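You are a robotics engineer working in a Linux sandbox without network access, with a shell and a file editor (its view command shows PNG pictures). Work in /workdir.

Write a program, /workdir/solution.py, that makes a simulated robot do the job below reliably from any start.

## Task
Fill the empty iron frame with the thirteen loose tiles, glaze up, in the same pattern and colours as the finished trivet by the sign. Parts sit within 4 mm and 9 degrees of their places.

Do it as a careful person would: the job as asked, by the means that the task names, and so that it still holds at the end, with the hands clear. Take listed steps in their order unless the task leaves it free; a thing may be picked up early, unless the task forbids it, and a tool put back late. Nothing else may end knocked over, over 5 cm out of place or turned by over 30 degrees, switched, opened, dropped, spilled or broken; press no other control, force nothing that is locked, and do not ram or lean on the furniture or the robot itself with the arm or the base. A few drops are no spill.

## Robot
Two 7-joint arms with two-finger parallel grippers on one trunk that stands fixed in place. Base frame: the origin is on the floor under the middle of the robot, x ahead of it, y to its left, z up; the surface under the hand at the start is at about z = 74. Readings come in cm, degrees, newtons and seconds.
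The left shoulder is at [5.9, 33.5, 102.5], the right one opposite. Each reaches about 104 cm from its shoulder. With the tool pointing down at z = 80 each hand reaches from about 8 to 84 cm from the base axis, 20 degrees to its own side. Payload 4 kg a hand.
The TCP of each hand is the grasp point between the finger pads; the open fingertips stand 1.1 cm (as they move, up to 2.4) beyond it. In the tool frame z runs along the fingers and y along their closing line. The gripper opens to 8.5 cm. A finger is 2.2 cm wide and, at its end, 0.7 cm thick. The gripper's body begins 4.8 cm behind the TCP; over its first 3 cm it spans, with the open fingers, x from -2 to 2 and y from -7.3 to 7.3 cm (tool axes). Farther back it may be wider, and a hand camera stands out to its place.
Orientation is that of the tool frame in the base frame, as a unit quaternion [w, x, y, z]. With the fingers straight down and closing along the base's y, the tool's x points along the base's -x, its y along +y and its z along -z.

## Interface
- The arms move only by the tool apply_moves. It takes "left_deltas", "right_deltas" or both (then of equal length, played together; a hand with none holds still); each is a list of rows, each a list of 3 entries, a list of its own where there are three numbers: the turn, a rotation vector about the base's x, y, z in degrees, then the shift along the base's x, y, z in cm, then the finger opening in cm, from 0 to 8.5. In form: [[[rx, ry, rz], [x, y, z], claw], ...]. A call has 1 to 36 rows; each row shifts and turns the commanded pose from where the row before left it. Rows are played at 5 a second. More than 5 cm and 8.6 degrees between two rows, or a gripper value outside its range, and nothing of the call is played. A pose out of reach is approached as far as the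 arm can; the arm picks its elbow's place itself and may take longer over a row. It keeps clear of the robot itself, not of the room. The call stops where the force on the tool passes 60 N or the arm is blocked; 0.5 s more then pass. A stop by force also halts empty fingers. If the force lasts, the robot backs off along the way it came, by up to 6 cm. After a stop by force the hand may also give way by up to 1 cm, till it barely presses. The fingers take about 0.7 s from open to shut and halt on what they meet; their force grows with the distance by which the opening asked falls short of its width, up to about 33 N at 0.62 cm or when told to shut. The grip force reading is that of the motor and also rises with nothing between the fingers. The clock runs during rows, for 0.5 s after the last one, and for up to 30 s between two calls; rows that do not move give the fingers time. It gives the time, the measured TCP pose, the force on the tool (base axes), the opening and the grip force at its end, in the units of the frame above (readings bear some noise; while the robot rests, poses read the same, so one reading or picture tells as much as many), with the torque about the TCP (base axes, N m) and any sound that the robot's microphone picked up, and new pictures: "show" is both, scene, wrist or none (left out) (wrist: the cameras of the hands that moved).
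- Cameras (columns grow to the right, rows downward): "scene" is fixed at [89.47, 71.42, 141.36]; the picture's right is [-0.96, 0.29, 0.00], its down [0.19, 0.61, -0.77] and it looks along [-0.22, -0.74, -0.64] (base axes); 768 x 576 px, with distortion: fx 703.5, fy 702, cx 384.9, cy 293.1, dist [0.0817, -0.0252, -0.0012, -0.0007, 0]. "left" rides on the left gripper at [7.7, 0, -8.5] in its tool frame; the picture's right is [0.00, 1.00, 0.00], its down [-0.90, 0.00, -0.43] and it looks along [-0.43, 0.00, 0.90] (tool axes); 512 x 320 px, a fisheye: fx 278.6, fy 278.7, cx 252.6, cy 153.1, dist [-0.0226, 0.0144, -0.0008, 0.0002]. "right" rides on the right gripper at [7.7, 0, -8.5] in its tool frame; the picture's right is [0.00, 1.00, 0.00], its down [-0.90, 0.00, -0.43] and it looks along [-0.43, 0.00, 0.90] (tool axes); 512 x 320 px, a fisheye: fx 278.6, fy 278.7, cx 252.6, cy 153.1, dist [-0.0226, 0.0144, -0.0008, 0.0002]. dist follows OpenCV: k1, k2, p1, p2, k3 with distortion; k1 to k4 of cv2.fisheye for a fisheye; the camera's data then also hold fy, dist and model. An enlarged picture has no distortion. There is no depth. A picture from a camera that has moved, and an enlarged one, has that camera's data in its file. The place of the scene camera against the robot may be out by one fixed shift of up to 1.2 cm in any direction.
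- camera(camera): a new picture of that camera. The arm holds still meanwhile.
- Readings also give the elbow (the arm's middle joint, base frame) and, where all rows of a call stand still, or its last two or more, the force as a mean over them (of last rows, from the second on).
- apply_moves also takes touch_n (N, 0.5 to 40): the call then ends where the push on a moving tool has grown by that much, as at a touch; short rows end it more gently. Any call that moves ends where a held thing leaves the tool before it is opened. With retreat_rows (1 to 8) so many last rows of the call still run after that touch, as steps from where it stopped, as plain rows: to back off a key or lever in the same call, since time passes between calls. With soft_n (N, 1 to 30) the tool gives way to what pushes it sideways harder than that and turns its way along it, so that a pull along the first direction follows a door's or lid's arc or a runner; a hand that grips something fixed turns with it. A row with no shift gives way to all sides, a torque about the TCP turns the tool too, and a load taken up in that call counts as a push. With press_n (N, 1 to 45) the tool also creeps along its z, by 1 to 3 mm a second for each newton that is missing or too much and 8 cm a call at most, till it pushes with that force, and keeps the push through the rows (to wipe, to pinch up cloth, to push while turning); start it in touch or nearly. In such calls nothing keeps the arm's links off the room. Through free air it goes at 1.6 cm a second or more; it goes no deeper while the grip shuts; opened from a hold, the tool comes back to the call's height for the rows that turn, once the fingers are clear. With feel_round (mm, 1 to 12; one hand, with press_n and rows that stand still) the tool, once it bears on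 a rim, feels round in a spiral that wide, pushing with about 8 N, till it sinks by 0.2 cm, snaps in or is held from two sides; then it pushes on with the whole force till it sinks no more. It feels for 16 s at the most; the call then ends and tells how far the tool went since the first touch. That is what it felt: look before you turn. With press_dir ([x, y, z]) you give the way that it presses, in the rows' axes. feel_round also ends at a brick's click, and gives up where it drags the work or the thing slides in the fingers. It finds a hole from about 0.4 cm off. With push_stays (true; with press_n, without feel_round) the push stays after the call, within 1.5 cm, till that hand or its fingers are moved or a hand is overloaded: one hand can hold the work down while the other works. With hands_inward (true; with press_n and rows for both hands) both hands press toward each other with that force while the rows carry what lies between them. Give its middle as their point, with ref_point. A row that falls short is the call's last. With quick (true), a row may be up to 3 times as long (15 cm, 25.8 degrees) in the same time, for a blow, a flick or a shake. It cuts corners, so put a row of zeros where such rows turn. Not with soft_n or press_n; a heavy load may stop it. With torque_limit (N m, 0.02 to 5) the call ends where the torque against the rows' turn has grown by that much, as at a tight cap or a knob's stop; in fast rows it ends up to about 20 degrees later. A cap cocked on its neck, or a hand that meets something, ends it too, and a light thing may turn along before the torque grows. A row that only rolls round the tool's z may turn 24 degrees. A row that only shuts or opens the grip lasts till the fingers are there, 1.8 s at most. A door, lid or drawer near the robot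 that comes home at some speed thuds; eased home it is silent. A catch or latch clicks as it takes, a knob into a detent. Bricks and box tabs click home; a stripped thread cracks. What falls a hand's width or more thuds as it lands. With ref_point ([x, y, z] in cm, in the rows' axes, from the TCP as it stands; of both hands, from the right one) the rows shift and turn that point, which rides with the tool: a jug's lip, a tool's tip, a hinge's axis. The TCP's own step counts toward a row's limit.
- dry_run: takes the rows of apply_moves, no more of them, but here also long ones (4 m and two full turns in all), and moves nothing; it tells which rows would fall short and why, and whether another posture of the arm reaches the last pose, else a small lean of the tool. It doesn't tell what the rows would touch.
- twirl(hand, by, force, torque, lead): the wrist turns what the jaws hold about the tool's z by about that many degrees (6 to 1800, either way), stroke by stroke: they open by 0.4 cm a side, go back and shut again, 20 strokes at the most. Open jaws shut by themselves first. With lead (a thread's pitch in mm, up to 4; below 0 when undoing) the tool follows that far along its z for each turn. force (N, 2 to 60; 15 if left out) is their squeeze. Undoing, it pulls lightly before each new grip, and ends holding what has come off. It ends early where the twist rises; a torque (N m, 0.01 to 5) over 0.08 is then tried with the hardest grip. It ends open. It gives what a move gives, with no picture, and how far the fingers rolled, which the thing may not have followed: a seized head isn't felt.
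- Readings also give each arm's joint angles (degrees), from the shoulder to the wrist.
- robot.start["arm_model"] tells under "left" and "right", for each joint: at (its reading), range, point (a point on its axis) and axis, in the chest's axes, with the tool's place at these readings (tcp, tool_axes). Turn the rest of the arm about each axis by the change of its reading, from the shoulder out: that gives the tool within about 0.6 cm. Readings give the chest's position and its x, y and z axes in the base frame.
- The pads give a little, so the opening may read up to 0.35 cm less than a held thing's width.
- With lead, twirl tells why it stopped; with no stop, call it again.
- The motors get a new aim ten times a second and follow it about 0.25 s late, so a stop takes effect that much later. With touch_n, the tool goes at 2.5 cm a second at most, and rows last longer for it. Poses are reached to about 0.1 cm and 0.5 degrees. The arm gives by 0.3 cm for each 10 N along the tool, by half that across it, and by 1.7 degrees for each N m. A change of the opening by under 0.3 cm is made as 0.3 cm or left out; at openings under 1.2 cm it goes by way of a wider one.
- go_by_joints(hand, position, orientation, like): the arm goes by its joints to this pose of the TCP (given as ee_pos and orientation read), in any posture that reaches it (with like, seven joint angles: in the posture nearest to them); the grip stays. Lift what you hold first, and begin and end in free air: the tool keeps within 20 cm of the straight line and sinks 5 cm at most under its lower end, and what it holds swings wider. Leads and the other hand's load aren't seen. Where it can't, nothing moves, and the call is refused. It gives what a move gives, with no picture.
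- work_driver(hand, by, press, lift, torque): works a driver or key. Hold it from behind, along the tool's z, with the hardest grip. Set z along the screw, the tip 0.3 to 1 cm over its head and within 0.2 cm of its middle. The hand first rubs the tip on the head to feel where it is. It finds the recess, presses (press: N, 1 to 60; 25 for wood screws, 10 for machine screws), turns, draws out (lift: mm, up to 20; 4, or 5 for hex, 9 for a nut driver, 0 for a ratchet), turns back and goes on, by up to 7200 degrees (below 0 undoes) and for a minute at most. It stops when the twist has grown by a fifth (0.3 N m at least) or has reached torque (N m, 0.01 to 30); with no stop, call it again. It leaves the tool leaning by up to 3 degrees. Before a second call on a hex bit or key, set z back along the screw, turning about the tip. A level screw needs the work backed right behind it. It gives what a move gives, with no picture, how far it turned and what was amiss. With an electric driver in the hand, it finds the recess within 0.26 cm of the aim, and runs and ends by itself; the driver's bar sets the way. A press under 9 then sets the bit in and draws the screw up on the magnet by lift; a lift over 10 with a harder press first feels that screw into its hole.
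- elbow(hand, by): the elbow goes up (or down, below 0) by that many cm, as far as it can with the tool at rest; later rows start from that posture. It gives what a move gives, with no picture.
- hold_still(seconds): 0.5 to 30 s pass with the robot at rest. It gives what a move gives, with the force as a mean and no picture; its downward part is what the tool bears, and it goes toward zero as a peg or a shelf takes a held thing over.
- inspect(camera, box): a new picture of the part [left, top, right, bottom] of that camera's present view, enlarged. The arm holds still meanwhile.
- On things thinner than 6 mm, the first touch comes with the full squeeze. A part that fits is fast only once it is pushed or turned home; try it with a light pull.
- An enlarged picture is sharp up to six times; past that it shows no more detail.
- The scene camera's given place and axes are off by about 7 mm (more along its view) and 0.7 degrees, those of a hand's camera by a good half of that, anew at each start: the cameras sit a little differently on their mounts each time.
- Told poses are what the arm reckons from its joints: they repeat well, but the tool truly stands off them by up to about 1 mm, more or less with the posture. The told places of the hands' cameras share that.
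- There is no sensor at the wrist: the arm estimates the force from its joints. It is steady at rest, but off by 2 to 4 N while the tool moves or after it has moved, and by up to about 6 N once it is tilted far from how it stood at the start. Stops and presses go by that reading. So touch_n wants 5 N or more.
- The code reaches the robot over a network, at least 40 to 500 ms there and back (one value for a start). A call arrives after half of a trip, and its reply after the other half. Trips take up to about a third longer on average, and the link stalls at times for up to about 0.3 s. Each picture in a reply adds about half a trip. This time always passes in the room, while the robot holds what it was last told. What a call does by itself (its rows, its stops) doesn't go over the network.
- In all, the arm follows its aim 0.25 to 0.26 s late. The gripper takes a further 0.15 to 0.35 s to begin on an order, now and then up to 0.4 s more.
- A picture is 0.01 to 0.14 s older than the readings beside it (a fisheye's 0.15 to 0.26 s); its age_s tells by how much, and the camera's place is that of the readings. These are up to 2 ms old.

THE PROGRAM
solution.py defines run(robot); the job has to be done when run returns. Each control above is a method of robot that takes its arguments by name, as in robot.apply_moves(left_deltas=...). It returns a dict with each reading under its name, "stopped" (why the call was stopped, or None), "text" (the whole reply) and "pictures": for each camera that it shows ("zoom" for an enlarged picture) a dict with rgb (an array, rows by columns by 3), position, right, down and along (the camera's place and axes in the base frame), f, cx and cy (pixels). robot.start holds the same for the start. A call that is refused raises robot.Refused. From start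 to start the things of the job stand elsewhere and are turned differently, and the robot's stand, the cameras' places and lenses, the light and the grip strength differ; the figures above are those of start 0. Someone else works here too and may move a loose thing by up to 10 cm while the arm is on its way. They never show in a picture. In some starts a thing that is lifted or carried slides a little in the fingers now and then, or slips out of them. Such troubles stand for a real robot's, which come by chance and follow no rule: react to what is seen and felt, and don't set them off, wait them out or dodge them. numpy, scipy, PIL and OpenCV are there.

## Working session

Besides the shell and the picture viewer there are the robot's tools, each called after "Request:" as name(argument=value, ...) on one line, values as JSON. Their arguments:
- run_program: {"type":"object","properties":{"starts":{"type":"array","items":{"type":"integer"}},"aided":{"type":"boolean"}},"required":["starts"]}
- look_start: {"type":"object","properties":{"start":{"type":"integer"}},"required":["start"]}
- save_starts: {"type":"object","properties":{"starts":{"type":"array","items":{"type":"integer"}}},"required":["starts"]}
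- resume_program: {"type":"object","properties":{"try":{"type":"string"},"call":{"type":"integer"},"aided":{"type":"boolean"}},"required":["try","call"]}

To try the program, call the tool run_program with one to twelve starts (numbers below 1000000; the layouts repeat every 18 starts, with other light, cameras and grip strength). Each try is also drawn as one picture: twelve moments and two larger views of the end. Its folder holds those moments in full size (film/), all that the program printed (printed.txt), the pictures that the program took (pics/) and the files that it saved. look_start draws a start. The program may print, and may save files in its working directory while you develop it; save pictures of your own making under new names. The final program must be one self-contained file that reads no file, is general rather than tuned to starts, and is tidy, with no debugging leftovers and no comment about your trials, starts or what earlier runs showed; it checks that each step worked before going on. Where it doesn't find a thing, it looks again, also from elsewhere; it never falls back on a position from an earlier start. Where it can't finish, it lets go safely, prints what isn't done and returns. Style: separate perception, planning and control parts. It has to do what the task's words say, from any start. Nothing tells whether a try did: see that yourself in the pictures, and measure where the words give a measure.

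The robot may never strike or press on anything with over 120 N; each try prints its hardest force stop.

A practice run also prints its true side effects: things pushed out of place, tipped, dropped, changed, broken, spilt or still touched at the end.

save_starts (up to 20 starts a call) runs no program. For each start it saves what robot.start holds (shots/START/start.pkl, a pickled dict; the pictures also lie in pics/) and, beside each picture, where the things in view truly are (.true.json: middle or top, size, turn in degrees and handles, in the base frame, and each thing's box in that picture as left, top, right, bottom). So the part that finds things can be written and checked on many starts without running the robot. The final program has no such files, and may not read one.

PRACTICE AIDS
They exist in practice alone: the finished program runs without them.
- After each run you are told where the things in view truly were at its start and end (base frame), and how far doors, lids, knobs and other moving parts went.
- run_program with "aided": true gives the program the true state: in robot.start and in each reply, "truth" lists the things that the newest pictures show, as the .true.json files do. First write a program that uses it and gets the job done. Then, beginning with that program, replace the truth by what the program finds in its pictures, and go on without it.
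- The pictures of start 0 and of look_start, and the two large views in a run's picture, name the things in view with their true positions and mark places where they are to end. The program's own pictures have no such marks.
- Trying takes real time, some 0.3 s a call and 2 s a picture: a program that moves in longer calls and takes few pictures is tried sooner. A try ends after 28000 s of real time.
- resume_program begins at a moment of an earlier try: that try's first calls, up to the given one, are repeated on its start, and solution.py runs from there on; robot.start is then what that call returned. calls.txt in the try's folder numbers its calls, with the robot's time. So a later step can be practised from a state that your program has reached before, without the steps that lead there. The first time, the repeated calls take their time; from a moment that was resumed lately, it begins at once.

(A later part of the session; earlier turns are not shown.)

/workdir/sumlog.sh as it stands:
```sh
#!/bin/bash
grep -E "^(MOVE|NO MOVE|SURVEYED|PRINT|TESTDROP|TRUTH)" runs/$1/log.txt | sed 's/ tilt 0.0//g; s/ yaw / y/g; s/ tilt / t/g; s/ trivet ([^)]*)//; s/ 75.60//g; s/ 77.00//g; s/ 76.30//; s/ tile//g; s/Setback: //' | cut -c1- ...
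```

Request:
run_program(starts=[18,19,22,23,25,28,31,33], aided=true)

```text
start 18: the program ran to its end; ended at 1112 s after 487 calls; force stops 0; side effects: none; picture: runs/010_start18/film.png
truly, at the start (base frame, cm): empty iron frame middle [68.0, 5.0, 75.1], turned -90.0 degrees; star tile middle [79.1, -8.4, 74.8], turned 47.0 degrees; green petal tile middle [58.4, 21.1, 74.8], turned 13.0 degrees; green petal tile middle [70.1, -18.9, 74.8], turned 39.0 degrees; green petal tile middle [81.1, 24.0, 74.8], turned -173.0 degrees; green petal tile middle [50.4, -6.9, 74.8], turned 116.0 degrees; blue petal tile middle [67.4, -10.0, 74.8], turned 97.0 degrees; blue petal tile middle [69.4, 31.8, 74.8], turned -33.0 degrees; blue petal tile middle [59.1, -18.1, 74.8], turned 103.0 degrees; blue petal tile middle [66.9, 19.5, 74.8], turned 57.0 degrees; corner tile middle [58.9, 34.1, 74.8], turned 71.0 degrees; corner tile middle [65.3, -30.9, 74.8], turned -148.0 degrees; corner tile middle [84.7, 14.8, 74.8], turned 20.0 degrees; corner tile middle [79.9, -26.5, 74.8], turned 101.0 degrees
truly, at the end (base frame, cm): empty iron frame middle [68.0, 5.0, 75.1], turned -90.0 degrees; star tile middle [68.0, 5.1, 76.2], turned 44.0 degrees; green petal tile middle [68.0, 0.5, 76.2], turned -89.0 degrees; green petal tile middle [72.5, 5.0, 76.2], turned 0.0 degrees; green petal tile middle [63.4, 4.9, 76.2], turned 179.0 degrees; green petal tile middle [68.0, 9.6, 76.2], turned 90.0 degrees; blue petal tile middle [64.8, 8.4, 76.2], turned 135.0 degrees; blue petal tile middle [71.2, 1.8, 76.2], turned -45.0 degrees; blue petal tile middle [64.7, 1.7, 76.2], turned -135.0 degrees; blue petal tile middle [71.3, 8.2, 76.2],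 turned 44.0 degrees; corner tile middle [64.5, 8.6, 76.2], turned 90.0 degrees; corner tile middle [71.5, 1.5, 76.2], turned -90.0 degrees; corner tile middle [71.6, 8.6, 76.2], turned 0.0 degrees; corner tile middle [64.4, 1.5, 76.2], turned -180.0 degrees
Setback: test drop.
Setback: test drop.
Setback: the right arm was stopped: stopped in row 5 (right hand): the held thing left the tool; the commanded pose is now the measured one.
Setback: test drop.
Setback: test drop.
Done.

start 19: the program ran to its end; ended at 3669 s after 545 calls; force stops 0; side effects: none; picture: runs/010_start19/film.png
truly, at the start (base frame, cm): empty iron frame middle [64.3, 5.0, 75.1], turned -77.0 degrees; star tile middle [87.0, -3.0, 74.8], turned 78.0 degrees; green petal tile middle [59.6, 22.1, 74.8], turned 24.0 degrees; green petal tile middle [69.6, -21.9, 74.8], turned -9.0 degrees; green petal tile middle [76.0, 30.3, 74.8], turned -148.0 degrees; green petal tile middle [61.9, -11.5, 74.8], turned 86.0 degrees; blue petal tile middle [68.6, -10.6, 74.8], turned 52.0 degrees; blue petal tile middle [67.0, 32.6, 74.8], turned -61.0 degrees; blue petal tile middle [53.2, -15.4, 74.8], turned 95.0 degrees; blue petal tile middle [69.1, 21.9, 74.8], turned 76.0 degrees; corner tile middle [57.1, 34.7, 74.8], turned 117.0 degrees; corner tile middle [56.5, -28.5, 74.8], turned 175.0 degrees; corner tile middle [79.1, 11.6, 74.8], turned 2.0 degrees; corner tile middle [83.6, -19.5, 74.8], turned 103.0 degrees
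truly, at the end (base frame, cm): empty iron frame middle [64.3, 5.0, 75.1], turned -77.0 degrees; star tile middle [87.0, -3.0, 74.8], turned 78.0 degrees; green petal tile middle [59.6, 22.1, 74.8], turned 24.0 degrees; green petal tile middle [69.6, -21.9, 74.8], turned -9.0 degrees; green petal tile middle [76.0, 30.3, 74.8], turned -148.0 degrees; green petal tile middle [61.9, -11.5, 74.8], turned 86.0 degrees; blue petal tile middle [68.6, -10.6, 74.8], turned 52.0 degrees; blue petal tile middle [67.0, 32.6, 74.8], turned -61.0 degrees; blue petal tile middle [53.2, -15.4, 74.8], turned 95.0 degrees; blue petal tile middle [69.2, 22.2, 74.8], turned 75.0 degrees; corner tile middle [50.3, 19.0, 77.4], turned 172.0 degrees; corner tile middle [61.5, 0.8, 76.2], turned -168.0 degrees; corner tile middle [79.1, 11.6, 74.8], turned 2.0 degrees; corner tile middle [60.0, 7.7, 76.2], turned 101.0 degrees
Setback: test drop.
Setback: the fingers did not get hold of the white corner.
Setback: the left arm fell short of its goal.
Setback: the left arm fell short of its goal.
Setback: the left arm fell short of its goal.
Setback: the left arm fell short of its goal.
Setback: the left arm fell short of its goal.
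Setback: the left arm fell short of its goal.
Setback: the left arm fell short of its goal.
Setback: the left arm fell short of its goal.
Setback: the left arm fell short of its goal.
Setback: the left arm fell short of its goal.
Setback: the left arm fell short of its goal.
Not done. Not in place: white corner, white corner, yellow star, green petal, blue petal, green petal, blue petal, green petal, blue petal, green petal, blue petal.

start 22: the program ran to its end; ended at 745 s after 357 calls; force stops 0; side effects: none; picture: runs/010_start22/film.png
truly, at the start (base frame, cm): empty iron frame middle [64.0, 5.3, 75.1], turned -92.0 degrees; star tile middle [79.9, -13.4, 74.8], turned 44.0 degrees; green petal tile middle [53.8, 19.6, 74.8], turned 50.0 degrees; green petal tile middle [66.1, -16.4, 74.8], turned -13.0 degrees; green petal tile middle [77.5, 29.1, 74.8], turned -171.0 degrees; green petal tile middle [53.6, -9.5, 74.8], turned 141.0 degrees; blue petal tile middle [72.5, -7.9, 74.8], turned 99.0 degrees; blue petal tile middle [64.9, 27.8, 74.8], turned -22.0 degrees; blue petal tile middle [51.1, -16.8, 74.8], turned 93.0 degrees; blue petal tile middle [64.1, 20.2, 74.8], turned 79.0 degrees; corner tile middle [59.6, 39.6, 74.8], turned 56.0 degrees; corner tile middle [61.0, -28.0, 74.8], turned -146.0 degrees; corner tile middle [81.1, 17.7, 74.8], turned 23.0 degrees; corner tile middle [90.4, -14.9, 74.8], turned 150.0 degrees
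truly, at the end (base frame, cm): empty iron frame middle [64.0, 5.3, 75.1], turned -92.0 degrees; star tile middle [64.0, 5.3, 76.2], turned 44.0 degrees; green petal tile middle [63.8, 0.8, 76.2], turned -92.0 degrees; green petal tile middle [68.4, 5.2, 76.2], turned -1.0 degrees; green petal tile middle [59.4, 5.5, 76.2], turned 179.0 degrees; green petal tile middle [64.3, 9.8, 76.2], turned 88.0 degrees; blue petal tile middle [67.4, 8.5, 76.2], turned 43.0 degrees; blue petal tile middle [67.1, 1.8, 76.2], turned -47.0 degrees; blue petal tile middle [60.6, 2.2, 76.2], turned -141.0 degrees; blue petal tile middle [60.9, 8.6, 76.2], turned 129.0 degrees; corner tile middle [60.5, 9.0, 76.2], turned 88.0 degrees; corner tile middle [60.3, 1.8, 76.2], turned 179.0 degrees; corner tile middle [67.6, 8.7, 76.2], turned -2.0 degrees; corner tile middle [67.4, 1.6, 76.2], turned -92.0 degrees
Setback: test drop.
Setback: test drop.
Done.

start 23: the program ran to its end; ended at 1091 s after 455 calls; force stops 0; side effects: none; picture: runs/010_start23/film.png
truly, at the start (base frame, cm): empty iron frame middle [68.8, 4.6, 75.1], turned -92.0 degrees; star tile middle [81.8, -11.0, 74.8], turned 45.0 degrees; green petal tile middle [58.7, 19.9, 74.8], turned 33.0 degrees; green petal tile middle [74.0, -16.6, 74.8], turned -1.0 degrees; green petal tile middle [78.5, 31.7, 74.8], turned -177.0 degrees; green petal tile middle [55.9, -10.3, 74.8], turned 79.0 degrees; blue petal tile middle [64.3, -8.6, 74.8], turned 54.0 degrees; blue petal tile middle [64.3, 28.0, 74.8], turned -23.0 degrees; blue petal tile middle [63.8, -18.3, 74.8], turned 86.0 degrees; blue petal tile middle [66.7, 16.8, 74.8], turned 76.0 degrees; corner tile middle [55.3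, 33.4, 74.8], turned 70.0 degrees; corner tile middle [61.3, -25.9, 74.8], turned 180.0 degrees; corner tile middle [77.9, 19.8, 74.8], turned 42.0 degrees; corner tile middle [74.8, -26.7, 74.8], turned 93.0 degrees
truly, at the end (base frame, cm): empty iron frame middle [68.8, 4.6, 75.1], turned -92.0 degrees; star tile middle [68.9, 4.6, 76.2], turned 42.0 degrees; green petal tile middle [68.7, 0.0, 76.2], turned -95.0 degrees; green petal tile middle [73.4, 4.3, 76.2], turned -2.0 degrees; green petal tile middle [64.1, 4.8, 76.2], turned 177.0 degrees; green petal tile middle [69.0, 9.2, 76.2], turned 88.0 degrees; blue petal tile middle [72.1, 7.7, 76.2], turned 44.0 degrees; blue petal tile middle [71.9, 1.2, 76.2], turned -49.0 degrees; blue petal tile middle [65.4, 1.6, 76.2], turned -139.0 degrees; blue petal tile middle [65.6, 7.9, 76.2], turned 130.0 degrees; corner tile middle [65.3, 8.3, 76.2], turned 88.0 degrees; corner tile middle [72.3, 0.9, 76.2], turned -93.0 degrees; corner tile middle [72.5, 8.0, 76.2], turned -2.0 degrees; corner tile middle [65.1, 1.2, 76.2], turned 178.0 degrees
Setback: test drop.
Setback: the fingers did not get hold of the white corner.
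Setback: test drop.
Setback: test drop.
Done.

start 25: the program ran to its end; ended at 1249 s after 549 calls; force stops 0; side effects: none; picture: runs/010_start25/film.png
truly, at the start (base frame, cm): empty iron frame middle [65.9, 6.6, 75.1], turned -88.0 degrees; star tile middle [81.3, -10.5, 74.8], turned 24.0 degrees; green petal tile middle [49.3, 6.7, 74.8], turned 15.0 degrees; green petal tile middle [66.7, -16.7, 74.8], turned 18.0 degrees; green petal tile middle [76.1, 27.7, 74.8], turned 173.0 degrees; green petal tile middle [54.6, -8.4, 74.8], turned 157.0 degrees; blue petal tile middle [69.5, -9.7, 74.8], turned 74.0 degrees; blue petal tile middle [61.1, 22.6, 74.8], turned -82.0 degrees; blue petal tile middle [55.5, -19.4, 74.8], turned 107.0 degrees; blue petal tile middle [69.0, 20.8, 74.8], turned 54.0 degrees; corner tile middle [62.7, 36.6, 74.8], turned 87.0 degrees; corner tile middle [60.0, -28.3, 74.8], turned 158.0 degrees; corner tile middle [78.5, 13.0, 74.8], turned 24.0 degrees; corner tile middle [79.6, -24.4, 74.8], turned 107.0 degrees
truly, at the end (base frame, cm): empty iron frame middle [65.9, 6.6, 75.1], turned -88.0 degrees; star tile middle [66.0, 6.6, 76.2], turned 48.0 degrees; green petal tile middle [70.6, 6.7, 76.2], turned 3.0 degrees; green petal tile middle [65.9, 11.2, 76.2], turned 95.0 degrees; green petal tile middle [66.1, 2.1, 76.2], turned -89.0 degrees; green petal tile middle [61.3, 6.4, 76.2], turned -174.0 degrees; blue petal tile middle [62.6, 9.9, 76.2], turned 138.0 degrees; blue petal tile middle [69.3, 3.4, 76.2], turned -44.0 degrees; blue petal tile middle [62.8, 3.2, 76.2], turned -133.0 degrees; blue petal tile middle [69.2, 9.9, 76.2], turned 48.0 degrees; corner tile middle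 [69.4, 10.3, 76.2], turned 2.0 degrees; corner tile middle [62.4, 3.0, 76.2], turned -178.0 degrees; corner tile middle [69.6, 3.2, 76.2], turned -89.0 degrees; corner tile middle [62.3, 10.1, 76.2], turned 93.0 degrees
Setback: the white corner does not lie as it did.
Setback: test drop.
Setback: test drop.
Setback: test drop.
Setback: the fingers did not get hold of the green petal.
Setback: test drop.
Done.

start 28: the program ran to its end; ended at 878 s after 411 calls; force stops 0; side effects: none; picture: runs/010_start28/film.png
truly, at the start (base frame, cm): empty iron frame middle [64.9, 6.3, 75.1], turned -89.0 degrees; star tile middle [78.2, -13.4, 74.8], turned 24.0 degrees; green petal tile middle [53.8, 19.1, 74.8], turned 20.0 degrees; green petal tile middle [66.6, -22.9, 74.8], turned 27.0 degrees; green petal tile middle [78.0, 29.9, 74.8], turned 178.0 degrees; green petal tile middle [49.5, -5.5, 74.8], turned 149.0 degrees; blue petal tile middle [63.5, -9.8, 74.8], turned 90.0 degrees; blue petal tile middle [71.0, 28.8, 74.8], turned -63.0 degrees; blue petal tile middle [51.4, -14.4, 74.8], turned 79.0 degrees; blue petal tile middle [67.1, 19.8, 74.8], turned 52.0 degrees; corner tile middle [54.8, 28.7, 74.8], turned 121.0 degrees; corner tile middle [56.8, -29.7, 74.8], turned -168.0 degrees; corner tile middle [81.5, 15.5, 74.8], turned 0.0 degrees; corner tile middle [93.9, -11.7, 74.8], turned 153.0 degrees
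truly, at the end (base frame, cm): empty iron frame middle [64.9, 6.3, 75.1], turned -89.0 degrees; star tile middle [64.9, 6.3, 76.2], turned 46.0 degrees; green petal tile middle [69.6, 6.3, 76.2], turned 1.0 degrees; green petal tile middle [65.0, 1.9, 76.2], turned -88.0 degrees; green petal tile middle [64.8, 10.8, 76.2], turned 94.0 degrees; green petal tile middle [60.3, 6.3, 76.2], turned -179.0 degrees; blue petal tile middle [61.7, 3.1, 76.2], turned -134.0 degrees; blue petal tile middle [68.2, 3.2, 76.2], turned -45.0 degrees; blue petal tile middle [61.7, 9.4, 76.2], turned 136.0 degrees; blue petal tile middle [68.1, 9.5, 76.2], turned 47.0 degrees; corner tile middle [61.4, 9.8, 76.2], turned 91.0 degrees; corner tile middle [61.5, 2.7, 76.2], turned 180.0 degrees; corner tile middle [68.4, 9.9, 76.2], turned 2.0 degrees; corner tile middle [68.5, 2.8, 76.2], turned -90.0 degrees
Setback: test drop.
Setback: the left arm was stopped: stopped in row 11 (left hand): the held thing left the tool; the commanded pose is now the measured one.
Setback: test drop.
Setback: the left arm was stopped: stopped in row 9 (left hand): the held thing left the tool; the commanded pose is now the measured one.
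Setback: test drop.
Setback: the right arm was stopped: stopped in row 11 (right hand): the held thing left the tool; the commanded pose is now the measured one.
Done.

start 31: the program crashed; ended at 888 s after 411 calls; force stops 0; side effects: trivet blue1 is still touched; picture: runs/010_start31/film.png
truly, at the start (base frame, cm): empty iron frame middle [65.3, 5.8, 75.1], turned -88.0 degrees; star tile middle [80.3, -10.0, 74.8], turned 54.0 degrees; green petal tile middle [57.4, 22.9, 74.8], turned 11.0 degrees; green petal tile middle [72.9, -21.6, 74.8], turned 34.0 degrees; green petal tile middle [75.7, 20.7, 74.8], turned 174.0 degrees; green petal tile middle [58.1, -6.9, 74.8], turned 132.0 degrees; blue petal tile middle [65.5, -10.5, 74.8], turned 88.0 degrees; blue petal tile middle [70.0, 27.6, 74.8], turned -26.0 degrees; blue petal tile middle [45.8, -12.7, 74.8], turned 87.0 degrees; blue petal tile middle [67.4, 18.7, 74.8], turned 86.0 degrees; corner tile middle [58.2, 39.2, 74.8], turned 87.0 degrees; corner tile middle [62.2, -28.3, 74.8], turned 169.0 degrees; corner tile middle [81.6, 8.6, 74.8], turned 2.0 degrees; corner tile middle [82.5, -22.0, 74.8], turned 118.0 degrees
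truly, at the end (base frame, cm): empty iron frame middle [65.3, 5.8, 75.1], turned -88.0 degrees; star tile middle [65.2, 5.9, 76.2], turned 49.0 degrees; green petal tile middle [69.9, 6.0, 76.2], turned 4.0 degrees; green petal tile middle [72.9, -21.6, 74.8], turned 34.0 degrees; green petal tile middle [65.8, 20.0, 74.8], turned 145.0 degrees; green petal tile middle [65.1, 10.4, 76.2], turned 94.0 degrees; blue petal tile middle [62.1, 2.5, 76.2], turned -133.0 degrees; blue petal tile middle [62.6, 19.4, 90.6], turned 76.0 degrees; blue petal tile middle [61.9, 9.1, 76.2], turned 135.0 degrees; blue petal tile middle [68.7, 2.6, 76.2], turned -44.0 degrees; corner tile middle [68.7, 9.5, 76.2], turned 2.0 degrees; corner tile middle [61.8, 2.3, 76.2], turned -178.0 degrees; corner tile middle [68.9, 2.3, 76.2], turned -88.0 degrees; corner tile middle [61.7, 9.4, 76.2], turned 92.0 degrees; finished trivet middle [93.3, -6.3, 75.5], turned -90.0 degrees
Setback: the white corner does not sit well in the fingers.
Setback: test drop.
Setback: test drop.
Setback: test drop.
Setback: the left arm fell short of its goal.
Setback: the left arm fell short of its goal.
Setback: the left arm fell short of its goal.
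Setback: the left arm fell short of its goal.
Setback: the left arm fell short of its goal.
Setback: the left arm fell short of its goal.
Setback: the left arm fell short of its goal.
Setback: the left arm fell short of its goal.
Traceback (most recent call last):
  File "solution.py", line 1583, in run
    _run(_Recorder(robot))
    ~~~~^^^^^^^^^^^^^^^^^^
  File "solution.py", line 1477, in run
    Job(robot).work()
    ~~~~~~~~~~~~~~~^^
  File "solution.py", line 1470, in work
    self.free_hand()
    ~~~~~~~~~~~~~~^^
  File "solution.py", line 1436, in free_hand
    self.put_down()
    ~~~~~~~~~~~~~^^
  File "solution.py", line 1424, in put_down
    self.carry(move.spot)
    ~~~~~~~~~~^^^^^^^^^^^
  File "solution.py", line 1557, in _carry2
    _carry(self,goal)
    ~~~~~~^^^^^^^^^^^
  File "solution.py", line 1365, in carry
    arm.travel(raised(goal @ move.grip, goal_rise), stride=3.0)
    ~~~~~~~~~~^^^^^^^^^^^^^^^^^^^^^^^^^^^^^^^^^^^^^^^^^^^^^^^^^
  File "solution.py", line 1062, in travel
    raise Setback(f"the {self.side} arm fell short of its goal")
<run_path>.Setback: the left arm fell short of its goal

start 33: the program crashed; ended at 272 s after 119 calls; force stops 0; side effects: trivet corner0 is still touched; picture: runs/010_start33/film.png
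truly, at the start (base frame, cm): empty iron frame middle [68.4, 4.7, 75.1], turned -89.0 degrees; star tile middle [80.8, 3.0, 74.8], turned 15.0 degrees; green petal tile middle [48.0, 11.7, 74.8], turned 41.0 degrees; green petal tile middle [69.0, -17.6, 74.8], turned 57.0 degrees; green petal tile middle [77.8, 26.1, 74.8], turned 172.0 degrees; green petal tile middle [56.5, 2.2, 74.8], turned 106.0 degrees; blue petal tile middle [56.2, -9.2, 74.8], turned 82.0 degrees; blue petal tile middle [69.7, 29.9, 74.8], turned -35.0 degrees; blue petal tile middle [63.3, -10.1, 74.8], turned 108.0 degrees; blue petal tile middle [61.4, 22.0, 74.8], turned 88.0 degrees; corner tile middle [57.9, 34.8, 74.8], turned 60.0 degrees; corner tile middle [68.5, -28.3, 74.8], turned -164.0 degrees; corner tile middle [77.5, 18.0, 74.8], turned -2.0 degrees; corner tile middle [89.0, -13.3, 74.8], turned 90.0 degrees
truly, at the end (base frame, cm): empty iron frame middle [68.4, 4.7, 75.1], turned -89.0 degrees; star tile middle [80.8, 3.0, 74.8], turned 15.0 degrees; green petal tile middle [48.0, 11.7, 74.8], turned 41.0 degrees; green petal tile middle [69.0, -17.6, 74.8], turned 57.0 degrees; green petal tile middle [77.8, 26.1, 74.8], turned 172.0 degrees; green petal tile middle [56.5, 2.1, 74.8], turned 107.0 degrees; blue petal tile middle [56.2, -9.2, 74.8], turned 82.0 degrees; blue petal tile middle [69.7, 29.9, 74.8], turned -35.0 degrees; blue petal tile middle [63.3, -10.1, 74.8], turned 108.0 degrees; blue petal tile middle [61.4, 22.0, 74.8], turned 88.0 degrees; corner tile middle [49.7, 20.7, 88.2], turned -12.0 degrees; corner tile middle [64.9, 1.1, 76.2], turned -179.0 degrees; corner tile middle [77.5, 18.0, 74.8], turned -2.0 degrees; corner tile middle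 [89.0, -13.3, 74.8], turned 90.0 degrees
Setback: test drop.
Setback: the left arm fell short of its goal.
Setback: the left arm fell short of its goal.
Setback: the left arm fell short of its goal.
Setback: the left arm fell short of its goal.
Setback: the left arm fell short of its goal.
Setback: the left arm fell short of its goal.
Setback: the left arm fell short of its goal.
Setback: the left arm fell short of its goal.
Setback: the left arm fell short of its goal.
Setback: the left arm fell short of its goal.
Setback: the left arm fell short of its goal.
Setback: the left arm fell short of its goal.
Setback: the left arm fell short of its goal.
Traceback (most recent call last):
  File "solution.py", line 1583, in run
    _run(_Recorder(robot))
    ~~~~^^^^^^^^^^^^^^^^^^
  File "solution.py", line 1477, in run
    Job(robot).work()
    ~~~~~~~~~~~~~~~^^
  File "solution.py", line 1470, in work
    self.free_hand()
    ~~~~~~~~~~~~~~^^
  File "solution.py", line 1436, in free_hand
    self.put_down()
    ~~~~~~~~~~~~~^^
  File "solution.py", line 1424, in put_down
    self.carry(move.spot)
    ~~~~~~~~~~^^^^^^^^^^^
  File "solution.py", line 1557, in _carry2
    _carry(self,goal)
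    ~~~~~~^^^^^^^^^^^
  File "solution.py", line 1365, in carry
    arm.travel(raised(goal @ move.grip, goal_rise), stride=3.0)
    ~~~~~~~~~~^^^^^^^^^^^^^^^^^^^^^^^^^^^^^^^^^^^^^^^^^^^^^^^^^
  File "solution.py", line 1062, in travel
    raise Setback(f"the {self.side} arm fell short of its goal")
<run_path>.Setback: the left arm fell short of its goal
```

```bash
cd /workdir; for k in 18 22 23 25 28; do echo == $k; ./sumlog.sh 010_start$k 170 | grep -v "SLOT\|TRUTH odd \[\]\|test drop" | sed 's/SURVEYED frame ([^)]*)/SV/' | grep -v "unseen \[\] odd \[\]"; done
```

```text
== 18
TESTDROP white corner off [-0.7  3.5] at (62.68 13.31 79.39 y97.5 t0.2)
TRUTH odd [('corner', [64.5, 13.8, 76.6], 96.0, 38)]
SV open 11 loose 11 unseen [] odd ['white corner(63.17 15.30 76.62 y96.1 t38.5)']
MOVE white corner (63.17 15.30 76.62 y96.1 t38.5) left hlr -84/20/-0 w 1.93 cost 1.7 ASIDE -25/-19/-0 (52.00 12.00 75.65 y155.0)
TESTDROP white corner off [1.2 0.6] at (68.87 9.08 85.43 y-70.0 t62.2)
SV open 10 loose 10 unseen [] odd ['white corner(68.28 5.39 y-100.9)']
MOVE white corner (68.28 5.39 y-100.9) left hlr -11/0/-0 w 1.93 cost 0.0 ASIDE -31/-0/-0 (52.00 6.00 y-120.8)
PRINT the right arm was stopped: stopped in row 5 (right hand): the held thing left the tool; the commanded pose is now the measured one.
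TESTDROP green petal off [-6.5 -6.1] at (59.26 1.66 83.97 y87.7 t82.0)
TRUTH odd [('green petal', [54.9, -0.5, 75.7], 58.0, 90)]
SV open 4 loose 4 unseen [] odd ['green petal(54.10 -0.22 75.68 y36.2 t89.8)']
MOVE green petal (54.10 -0.22 75.68 y36.2 t89.8) right hlr 58/-0/0 w 1.60 cost 3.3 ASIDE 33/0/42 (54.00 -2.00 76.34 y11.0 t48.0)
TESTDROP green petal off [-0.  -0.5] at (69.29 5.87 84.39 y47.4 t66.1)
NO MOVE; open 0 loose []
NO MOVE; open 0 loose []
PRINT Done.
== 22
TESTDROP white corner off [0.2 0.1] at (68.99 10.02 79.42 y-2.7 t0.2)
MOVE white corner (88.76 -15.35 y149.3) right hlr -31/35/-0 w 1.93 cost 3.9 ASIDE 7/35/-0 (70.00 -26.00 y-173.3)
TESTDROP green petal off [-7.7  7.5] at (57.83 11.19 84.58 y-47.3 t82.1)
TRUTH odd [('green petal', [59.4, 10.9, 78.7], -3.0, 77)]
SV open 3 loose 3 unseen [] odd ['green petal(59.07 11.57 78.83 y-20.8 t76.4)']
MOVE green petal (59.07 11.57 78.83 y-20.8 t76.4) left hlr 2/-0/14 w 1.60 cost 3.8 ASIDE -18/-0/42 (54.00 18.00 76.34 y-40.2 t48.0)
NO MOVE; open 0 loose []
NO MOVE; open 0 loose []
PRINT Done.
== 23
TESTDROP white corner off [ 0.5 -1.4] at (64.38 -1.20 79.37 y178.6 t0.1)
TRUTH odd [('corner', [65.5, 0.0, 76.7], 177.0, 10)]
SV open 13 loose 13 unseen [] odd ['white corner(64.19 -0.99 77.98 y176.4 t11.9)']
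MOVE white corner (64.19 -0.99 77.98 y176.4 t11.9) right hlr 86/-0/1 w 1.93 cost 1.3 ASIDE 36/12/-0 (52.00 0.00 y126.0)
PRINT the fingers did not get hold of the white corner.
TESTDROP blue petal off [0.1 1.1] at (63.54 7.17 83.96 y87.4 t82.1)
TRUTH odd [('blue petal', [65.0, 5.0, 77.6], 33.0, 90)]
SV open 6 loose 6 unseen [] odd ['blue petal(64.45 5.77 77.69 y-38.9 t90.6)']
MOVE blue petal (64.45 5.77 77.69 y-38.9 t90.6) right hlr 33/10/-1 w 1.60 cost 3.4 ASIDE 9/-0/42 (54.00 6.00 76.62 y-52.5 t48.0)
TESTDROP green petal off [3.8 7.1] at (68.04 11.84 79.52 y170.6 t1.2)
TRUTH odd [('green petal', [72.9, 13.2, 76.1], -58.0, 51)]
SV open 3 loose 3 unseen [] odd ['green petal(72.78 13.81 76.72 y-68.7 t51.6)']
MOVE green petal (72.78 13.81 76.72 y-68.7 t51.6) left hlr 89/-10/1 w 3.66 cost 2.2 ASIDE -14/42/-0 (70.00 18.00 75.79 y-171.1)
NO MOVE; open 0 loose []
NO MOVE; open 0 loose []
PRINT Done.
== 25
PRINT the white corner does not lie as it did.
TESTDROP white corner off [-0.   3.9] at (65.81 14.57 85.65 y-70.0 t82.3)
TRUTH odd [('corner', [62.5, 10.6, 77.5], -72.0, 26)]
SV open 11 loose 11 unseen [] odd ['white corner(64.17 9.72 77.88 y-72.4 t26.0)']
MOVE white corner (64.17 9.72 77.88 y-72.4 t26.0) left hlr -73/-0/1 w 1.93 cost 1.2 ASIDE -19/26/-0 (50.00 18.00 75.74 y-19.5)
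TESTDROP white corner off [2.3 3.6] at (71.08 5.15 85.47 y-70.1 t65.9)
TRUTH odd [('corner', [69.6, 6.6, 76.8], -131.0, 11)]
SV open 10 loose 10 unseen [] odd ['white corner(69.70 4.64 77.43 y-131.5 t12.3)']
MOVE white corner (69.70 4.64 77.43 y-131.5 t12.3) right hlr 48/10/-1 w 1.93 cost 1.8 ASIDE 21/-2/-0 (46.00 16.00 y-159.0)
TESTDROP green petal off [2.5 4. ] at (66.10 13.64 83.83 y87.5 t78.2)
TRUTH odd [('green petal', [61.0, 10.7, 78.7], 31.0, 90)]
SV open 2 loose 2 unseen [] odd ['green petal(65.50 11.65 79.08 y144.2 t138.2)']
MOVE green petal (65.50 11.65 79.08 y144.2 t138.2) left hlr 43/-10/-13 w 3.75 cost 5.0 ASIDE -13/60/-0 (66.00 20.00 76.44 y122.3 t69.9)
PRINT the fingers did not get hold of the green petal.
TRUTH odd [('green petal', [60.9, 10.7, 78.7], 29.0, 90)]
SV open 2 loose 2 unseen [] odd ['green petal(60.36 11.44 78.83 y5.6 t89.9)']
MOVE green petal (60.36 11.44 78.83 y5.6 t89.9) right hlr 28/10/0 w 1.60 cost 3.4 ASIDE 15/-0/42 (52.00 12.00 76.48 y1.9 t48.0)
TESTDROP green petal off [-3.8  2.3] at (62.31 4.79 79.40 y-86.4 t0.5)
TRUTH odd [('green petal', [62.2, 4.7, 77.8], -88.0, 0)]
SV open 2 loose 2 unseen [] odd ['green petal(62.20 4.78 78.60 y-87.7)']
MOVE green petal (62.20 4.78 78.60 y-87.7) left hlr -65/0/-0 w 3.66 cost 0.1 ASIDE -33/0/-0 (52.00 4.00 y-55.2)
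NO MOVE; open 0 loose []
NO MOVE; open 0 loose []
PRINT Done.
== 28
MOVE white corner (92.30 -12.12 y152.2) right hlr -28/50/-0 w 1.93 cost 5.2 ASIDE 23/50/-0 (62.00 -10.00 y-157.3)
TESTDROP white corner off [-2.5 -3.7] at (64.34 -4.97 85.71 y-159.5 t77.8)
PRINT the left arm was stopped: stopped in row 11 (left hand): the held thing left the tool; the commanded pose is now the measured one.
TESTDROP blue petal off [-0.6  6.2] at (67.26 15.53 79.39 y41.1 t0.2)
PRINT the left arm was stopped: stopped in row 9 (left hand): the held thing left the tool; the commanded pose is now the measured one.
TESTDROP green petal off [ 0.1 -1. ] at (65.07 0.94 79.37 y-92.9 t0.2)
TRUTH odd [('green petal', [64.9, 1.6, 77.5], -98.0, 44)]
SV open 1 loose 1 unseen [] odd ['green petal(65.03 2.25 78.12 y-96.7 t44.3)']
MOVE green petal (65.03 2.25 78.12 y-96.7 t44.3) right hlr 84/0/-1 w 3.96 cost 3.1 ASIDE 23/44/0 (66.00 -8.00 75.80 y-157.0)
PRINT the right arm was stopped: stopped in row 11 (right hand): the held thing left the tool; the commanded pose is now the measured one.
NO MOVE; open 0 loose []
PRINT Done.
```

```bash
cd /workdir && for k in 19 31 33; do echo == $k; ./sumlog.sh 010_start$k 170 | grep -v "SLOT\|TRUTH odd \[\]\|test drop" | sed 's/SURVEYED frame ([^)]*)/SV/' | grep -v "unseen \[\] odd \[\]" | uniq | head -20; grep -n -B4 -m1 "fell short" runs/010_start$k/log.txt | cut -c1-330; done
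```

```text
== 19
TESTDROP white corner off [-1.6  3.2] at (66.36 14.34 79.40 y2.3 t0.4)
TRUTH odd [('corner', [65.5, 19.4, 76.1], -7.0, 157)]
SV open 11 loose 10 unseen ['blue'] odd ['white corner(66.46 18.72 74.83 y7.4 t154.7)']
MOVE white corner (66.46 18.72 74.83 y7.4 t154.7) left hlr 85/-20/3 w 1.93 cost 5.2 ASIDE -19/60/-0 (50.00 18.00 76.48 y-109.4 t74.8)
PRINT the fingers did not get hold of the white corner.
TRUTH odd [('corner', [65.6, 19.3, 76.0], -9.0, 158)]
SV open 11 loose 11 unseen [] odd ['white corner(66.12 18.49 76.09 y152.3 t155.9)']
MOVE white corner (66.12 18.49 76.09 y152.3 t155.9) left hlr -14/30/3 w 1.93 cost 5.2 ASIDE 11/-50/-0 (50.00 18.00 76.46 y-169.4 t76.1)
PRINT the left arm fell short of its goal.
TRUTH odd [('corner', [50.3, 19.0, 77.4], 172.0, 90)]
PRINT the left arm fell short of its goal.
TRUTH odd [('corner', [50.3, 19.0, 77.4], 172.0, 90)]
PRINT the left arm fell short of its goal.
TRUTH odd [('corner', [50.3, 19.0, 77.4], 172.0, 90)]
PRINT the left arm fell short of its goal.
TRUTH odd [('corner', [50.3, 19.0, 77.4], 172.0, 90)]
PRINT the left arm fell short of its goal.
TRUTH odd [('corner', [50.3, 19.0, 77.4], 172.0, 90)]
PRINT the left arm fell short of its goal.
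TRUTH odd [('corner', [50.3, 19.0, 77.4], 172.0, 90)]
257-  [198] t=925.2 feel_to<lower_to l [51.9, 17.2, 79.5] err [0.05, 0.02, 0.82] [0.1, 0.0, 0.2] J[-30, 7, 114, -31] w=1.88 F=[-3.4, 1.7, 2.9] stopped in row 17 (left hand): the force on the tool changed by as much as was asked; the commanded pose now l
258-  [199] t=926.8 set_claw<let_go l [51.9, 17.2, 79.5]  J[-30, 7, 114, -31] w=2.68 F=[-2.9, 1.6, 2.2] 
259-  [200] t=928.7 travel<withdraw l [51.9, 17.2, 82.6] err [0.05, -0.03, 0.03] [0.1, 0.0, -0.2] J[-30, 6, 116, -32] w=2.68 F=[-4.4, 5.1, 0.3] 
260-  [201] t=930.1 travel<rise l [52.0, 17.2, 85.4] err [0.07, 0.01, -3.45] [0.0, -0.7, 0.1] J[-31, 5, 117, -33] w=2.68 F=[-3.7, 4.9, 3.1] left hand out of reach, approached as far as the arm can: row 3 (row 3: joint 6 at its end (1 is at the should
261:PRINT Setback: the left arm fell short of its goal.
== 31
PRINT the white corner does not sit well in the fingers.
TESTDROP white corner off [-1.8  4.2] at (68.34 14.89 79.42 y-1.7 t0.5)
TRUTH odd [('corner', [68.2, 13.9, 77.0], 14.0, 11)]
SV open 12 loose 12 unseen [] odd ['white corner(69.26 15.65 77.66 y14.0 t11.3)']
MOVE white corner (69.26 15.65 77.66 y14.0 t11.3) left hlr -76/10/-2 w 1.93 cost 1.4 ASIDE -22/-1/-0 (50.00 16.00 y68.5)
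TESTDROP blue petal off [ 0.6 11.1] at (69.19 13.97 79.38 y-46.4 t0.4)
TRUTH odd [('blue petal', [70.5, 14.5, 75.7], 2.0, 90)]
SV open 6 loose 6 unseen [] odd ['blue petal(70.53 15.34 75.58 y-21.4 t89.8)']
TESTDROP green petal off [6.3 6.2] at (67.10 11.98 79.94 y-162.4 t2.1)
TRUTH odd [('green petal', [67.3, 11.3, 77.8], -165.0, 0), ('blue petal', [70.5, 14.5, 75.7], 2.0, 90)]
SV open 3 loose 3 unseen [] odd ['green petal(67.65 11.46 78.60 y-165.5)', 'blue petal(70.52 15.29 75.54 y-21.2 t90.0)']
MOVE green petal (67.65 11.46 78.60 y-165.5) left hlr 37/-0/-0 w 3.66 cost 0.2 ASIDE -13/-0/-0 (66.00 20.00 y144.9)
TRUTH odd [('blue petal', [70.5, 14.5, 75.7], 2.0, 90)]
SV open 3 loose 3 unseen [] odd ['blue petal(70.53 15.38 75.61 y-21.4 t90.2)']
MOVE blue petal (70.53 15.38 75.61 y-21.4 t90.2) left hlr -89/0/22 w 4.71 cost 7.4 ASIDE 56/-50/-0 (58.00 20.00 77.02 y145.5 t40.2)
PRINT the left arm fell short of its goal.
514-  [392] t=860.6 feel_to<pick l [70.0, 15.1, 77.3] err [0.0, -0.04, -0.01] [0.2, 0.0, 0.1] J[10, 1, 24, 68] w=6.12 F=[0.4, 2.0, -0.5] 
515-  [393] t=862.7 set_claw<pick l [70.0, 15.1, 77.4]  J[9, 1, 24, 68] w=4.71 F=[0.6, -0.7, 0.9] 
516-  [394] t=864.9 travel<carry l [70.0, 15.1, 82.7] err [-0.02, 0.01, -0.03] [0.1, 0.1, 0.1] J[9, 2, 30, 68] w=4.71 F=[0.7, 0.7, -2.8] 
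517-  [395] t=867.9 travel<carry l [64.5, 18.2, 82.9] err [5.71, -3.13, -0.34] [19.7, -22.1, -77.1] J[28, -14, 118, 4] w=4.71 F=[1.0, -0.5, -2.0] left hand out of reach, approached as far as the arm can: row 11 (row 11: joint 6 at its end (1 is at the shou
518:PRINT Setback: the left arm fell short of its goal.
== 33
TESTDROP white corner off [-0.5  2.3] at (63.13 11.89 79.38 y90.1 t0.1)
TRUTH odd [('corner', [64.3, 12.7, 77.0], 89.0, 48)]
SV open 12 loose 12 unseen [] odd ['white corner(63.26 14.31 76.78 y89.1 t48.8)']
MOVE white corner (63.26 14.31 76.78 y89.1 t48.8) left hlr 89/0/0 w 1.93 cost 1.8 ASIDE -15/49/0 (50.00 22.00 75.86 y-14.7)
PRINT the left arm fell short of its goal.
112-  [90] t=226.9 feel_to<pick l [62.0, 13.1, 79.2] err [-0.05, -0.06, -0.02] [-0.1, -0.2, -0.2] J[43, -40, 64, -82] w=3.36 F=[-0.3, -1.9, 0.1] 
113-  [91] t=228.9 set_claw<pick l [62.0, 13.1, 79.2]  J[43, -40, 64, -83] w=1.91 F=[-0.4, -1.4, 0.1] 
114-  [92] t=231.2 travel<carry l [62.1, 13.1, 84.4] err [0.03, -0.02, 0.02] [0.0, 0.0, 0.0] J[44, -38, 69, -85] w=1.91 F=[0.3, -0.8, 0.5] 
115-  [93] t=234.9 travel<carry l [49.6, 22.4, 82.1] err [1.74, -1.36, 0.33] [0.7, 6.2, 12.6] J[32, 4, -40, -30] w=1.91 F=[5.0, -2.2, 1.5] left hand out of reach, approached as far as the arm can: row 14 (row 14: joint 4 at its end (1 is at the shou
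116:PRINT Setback: the left arm fell short of its goal.
```

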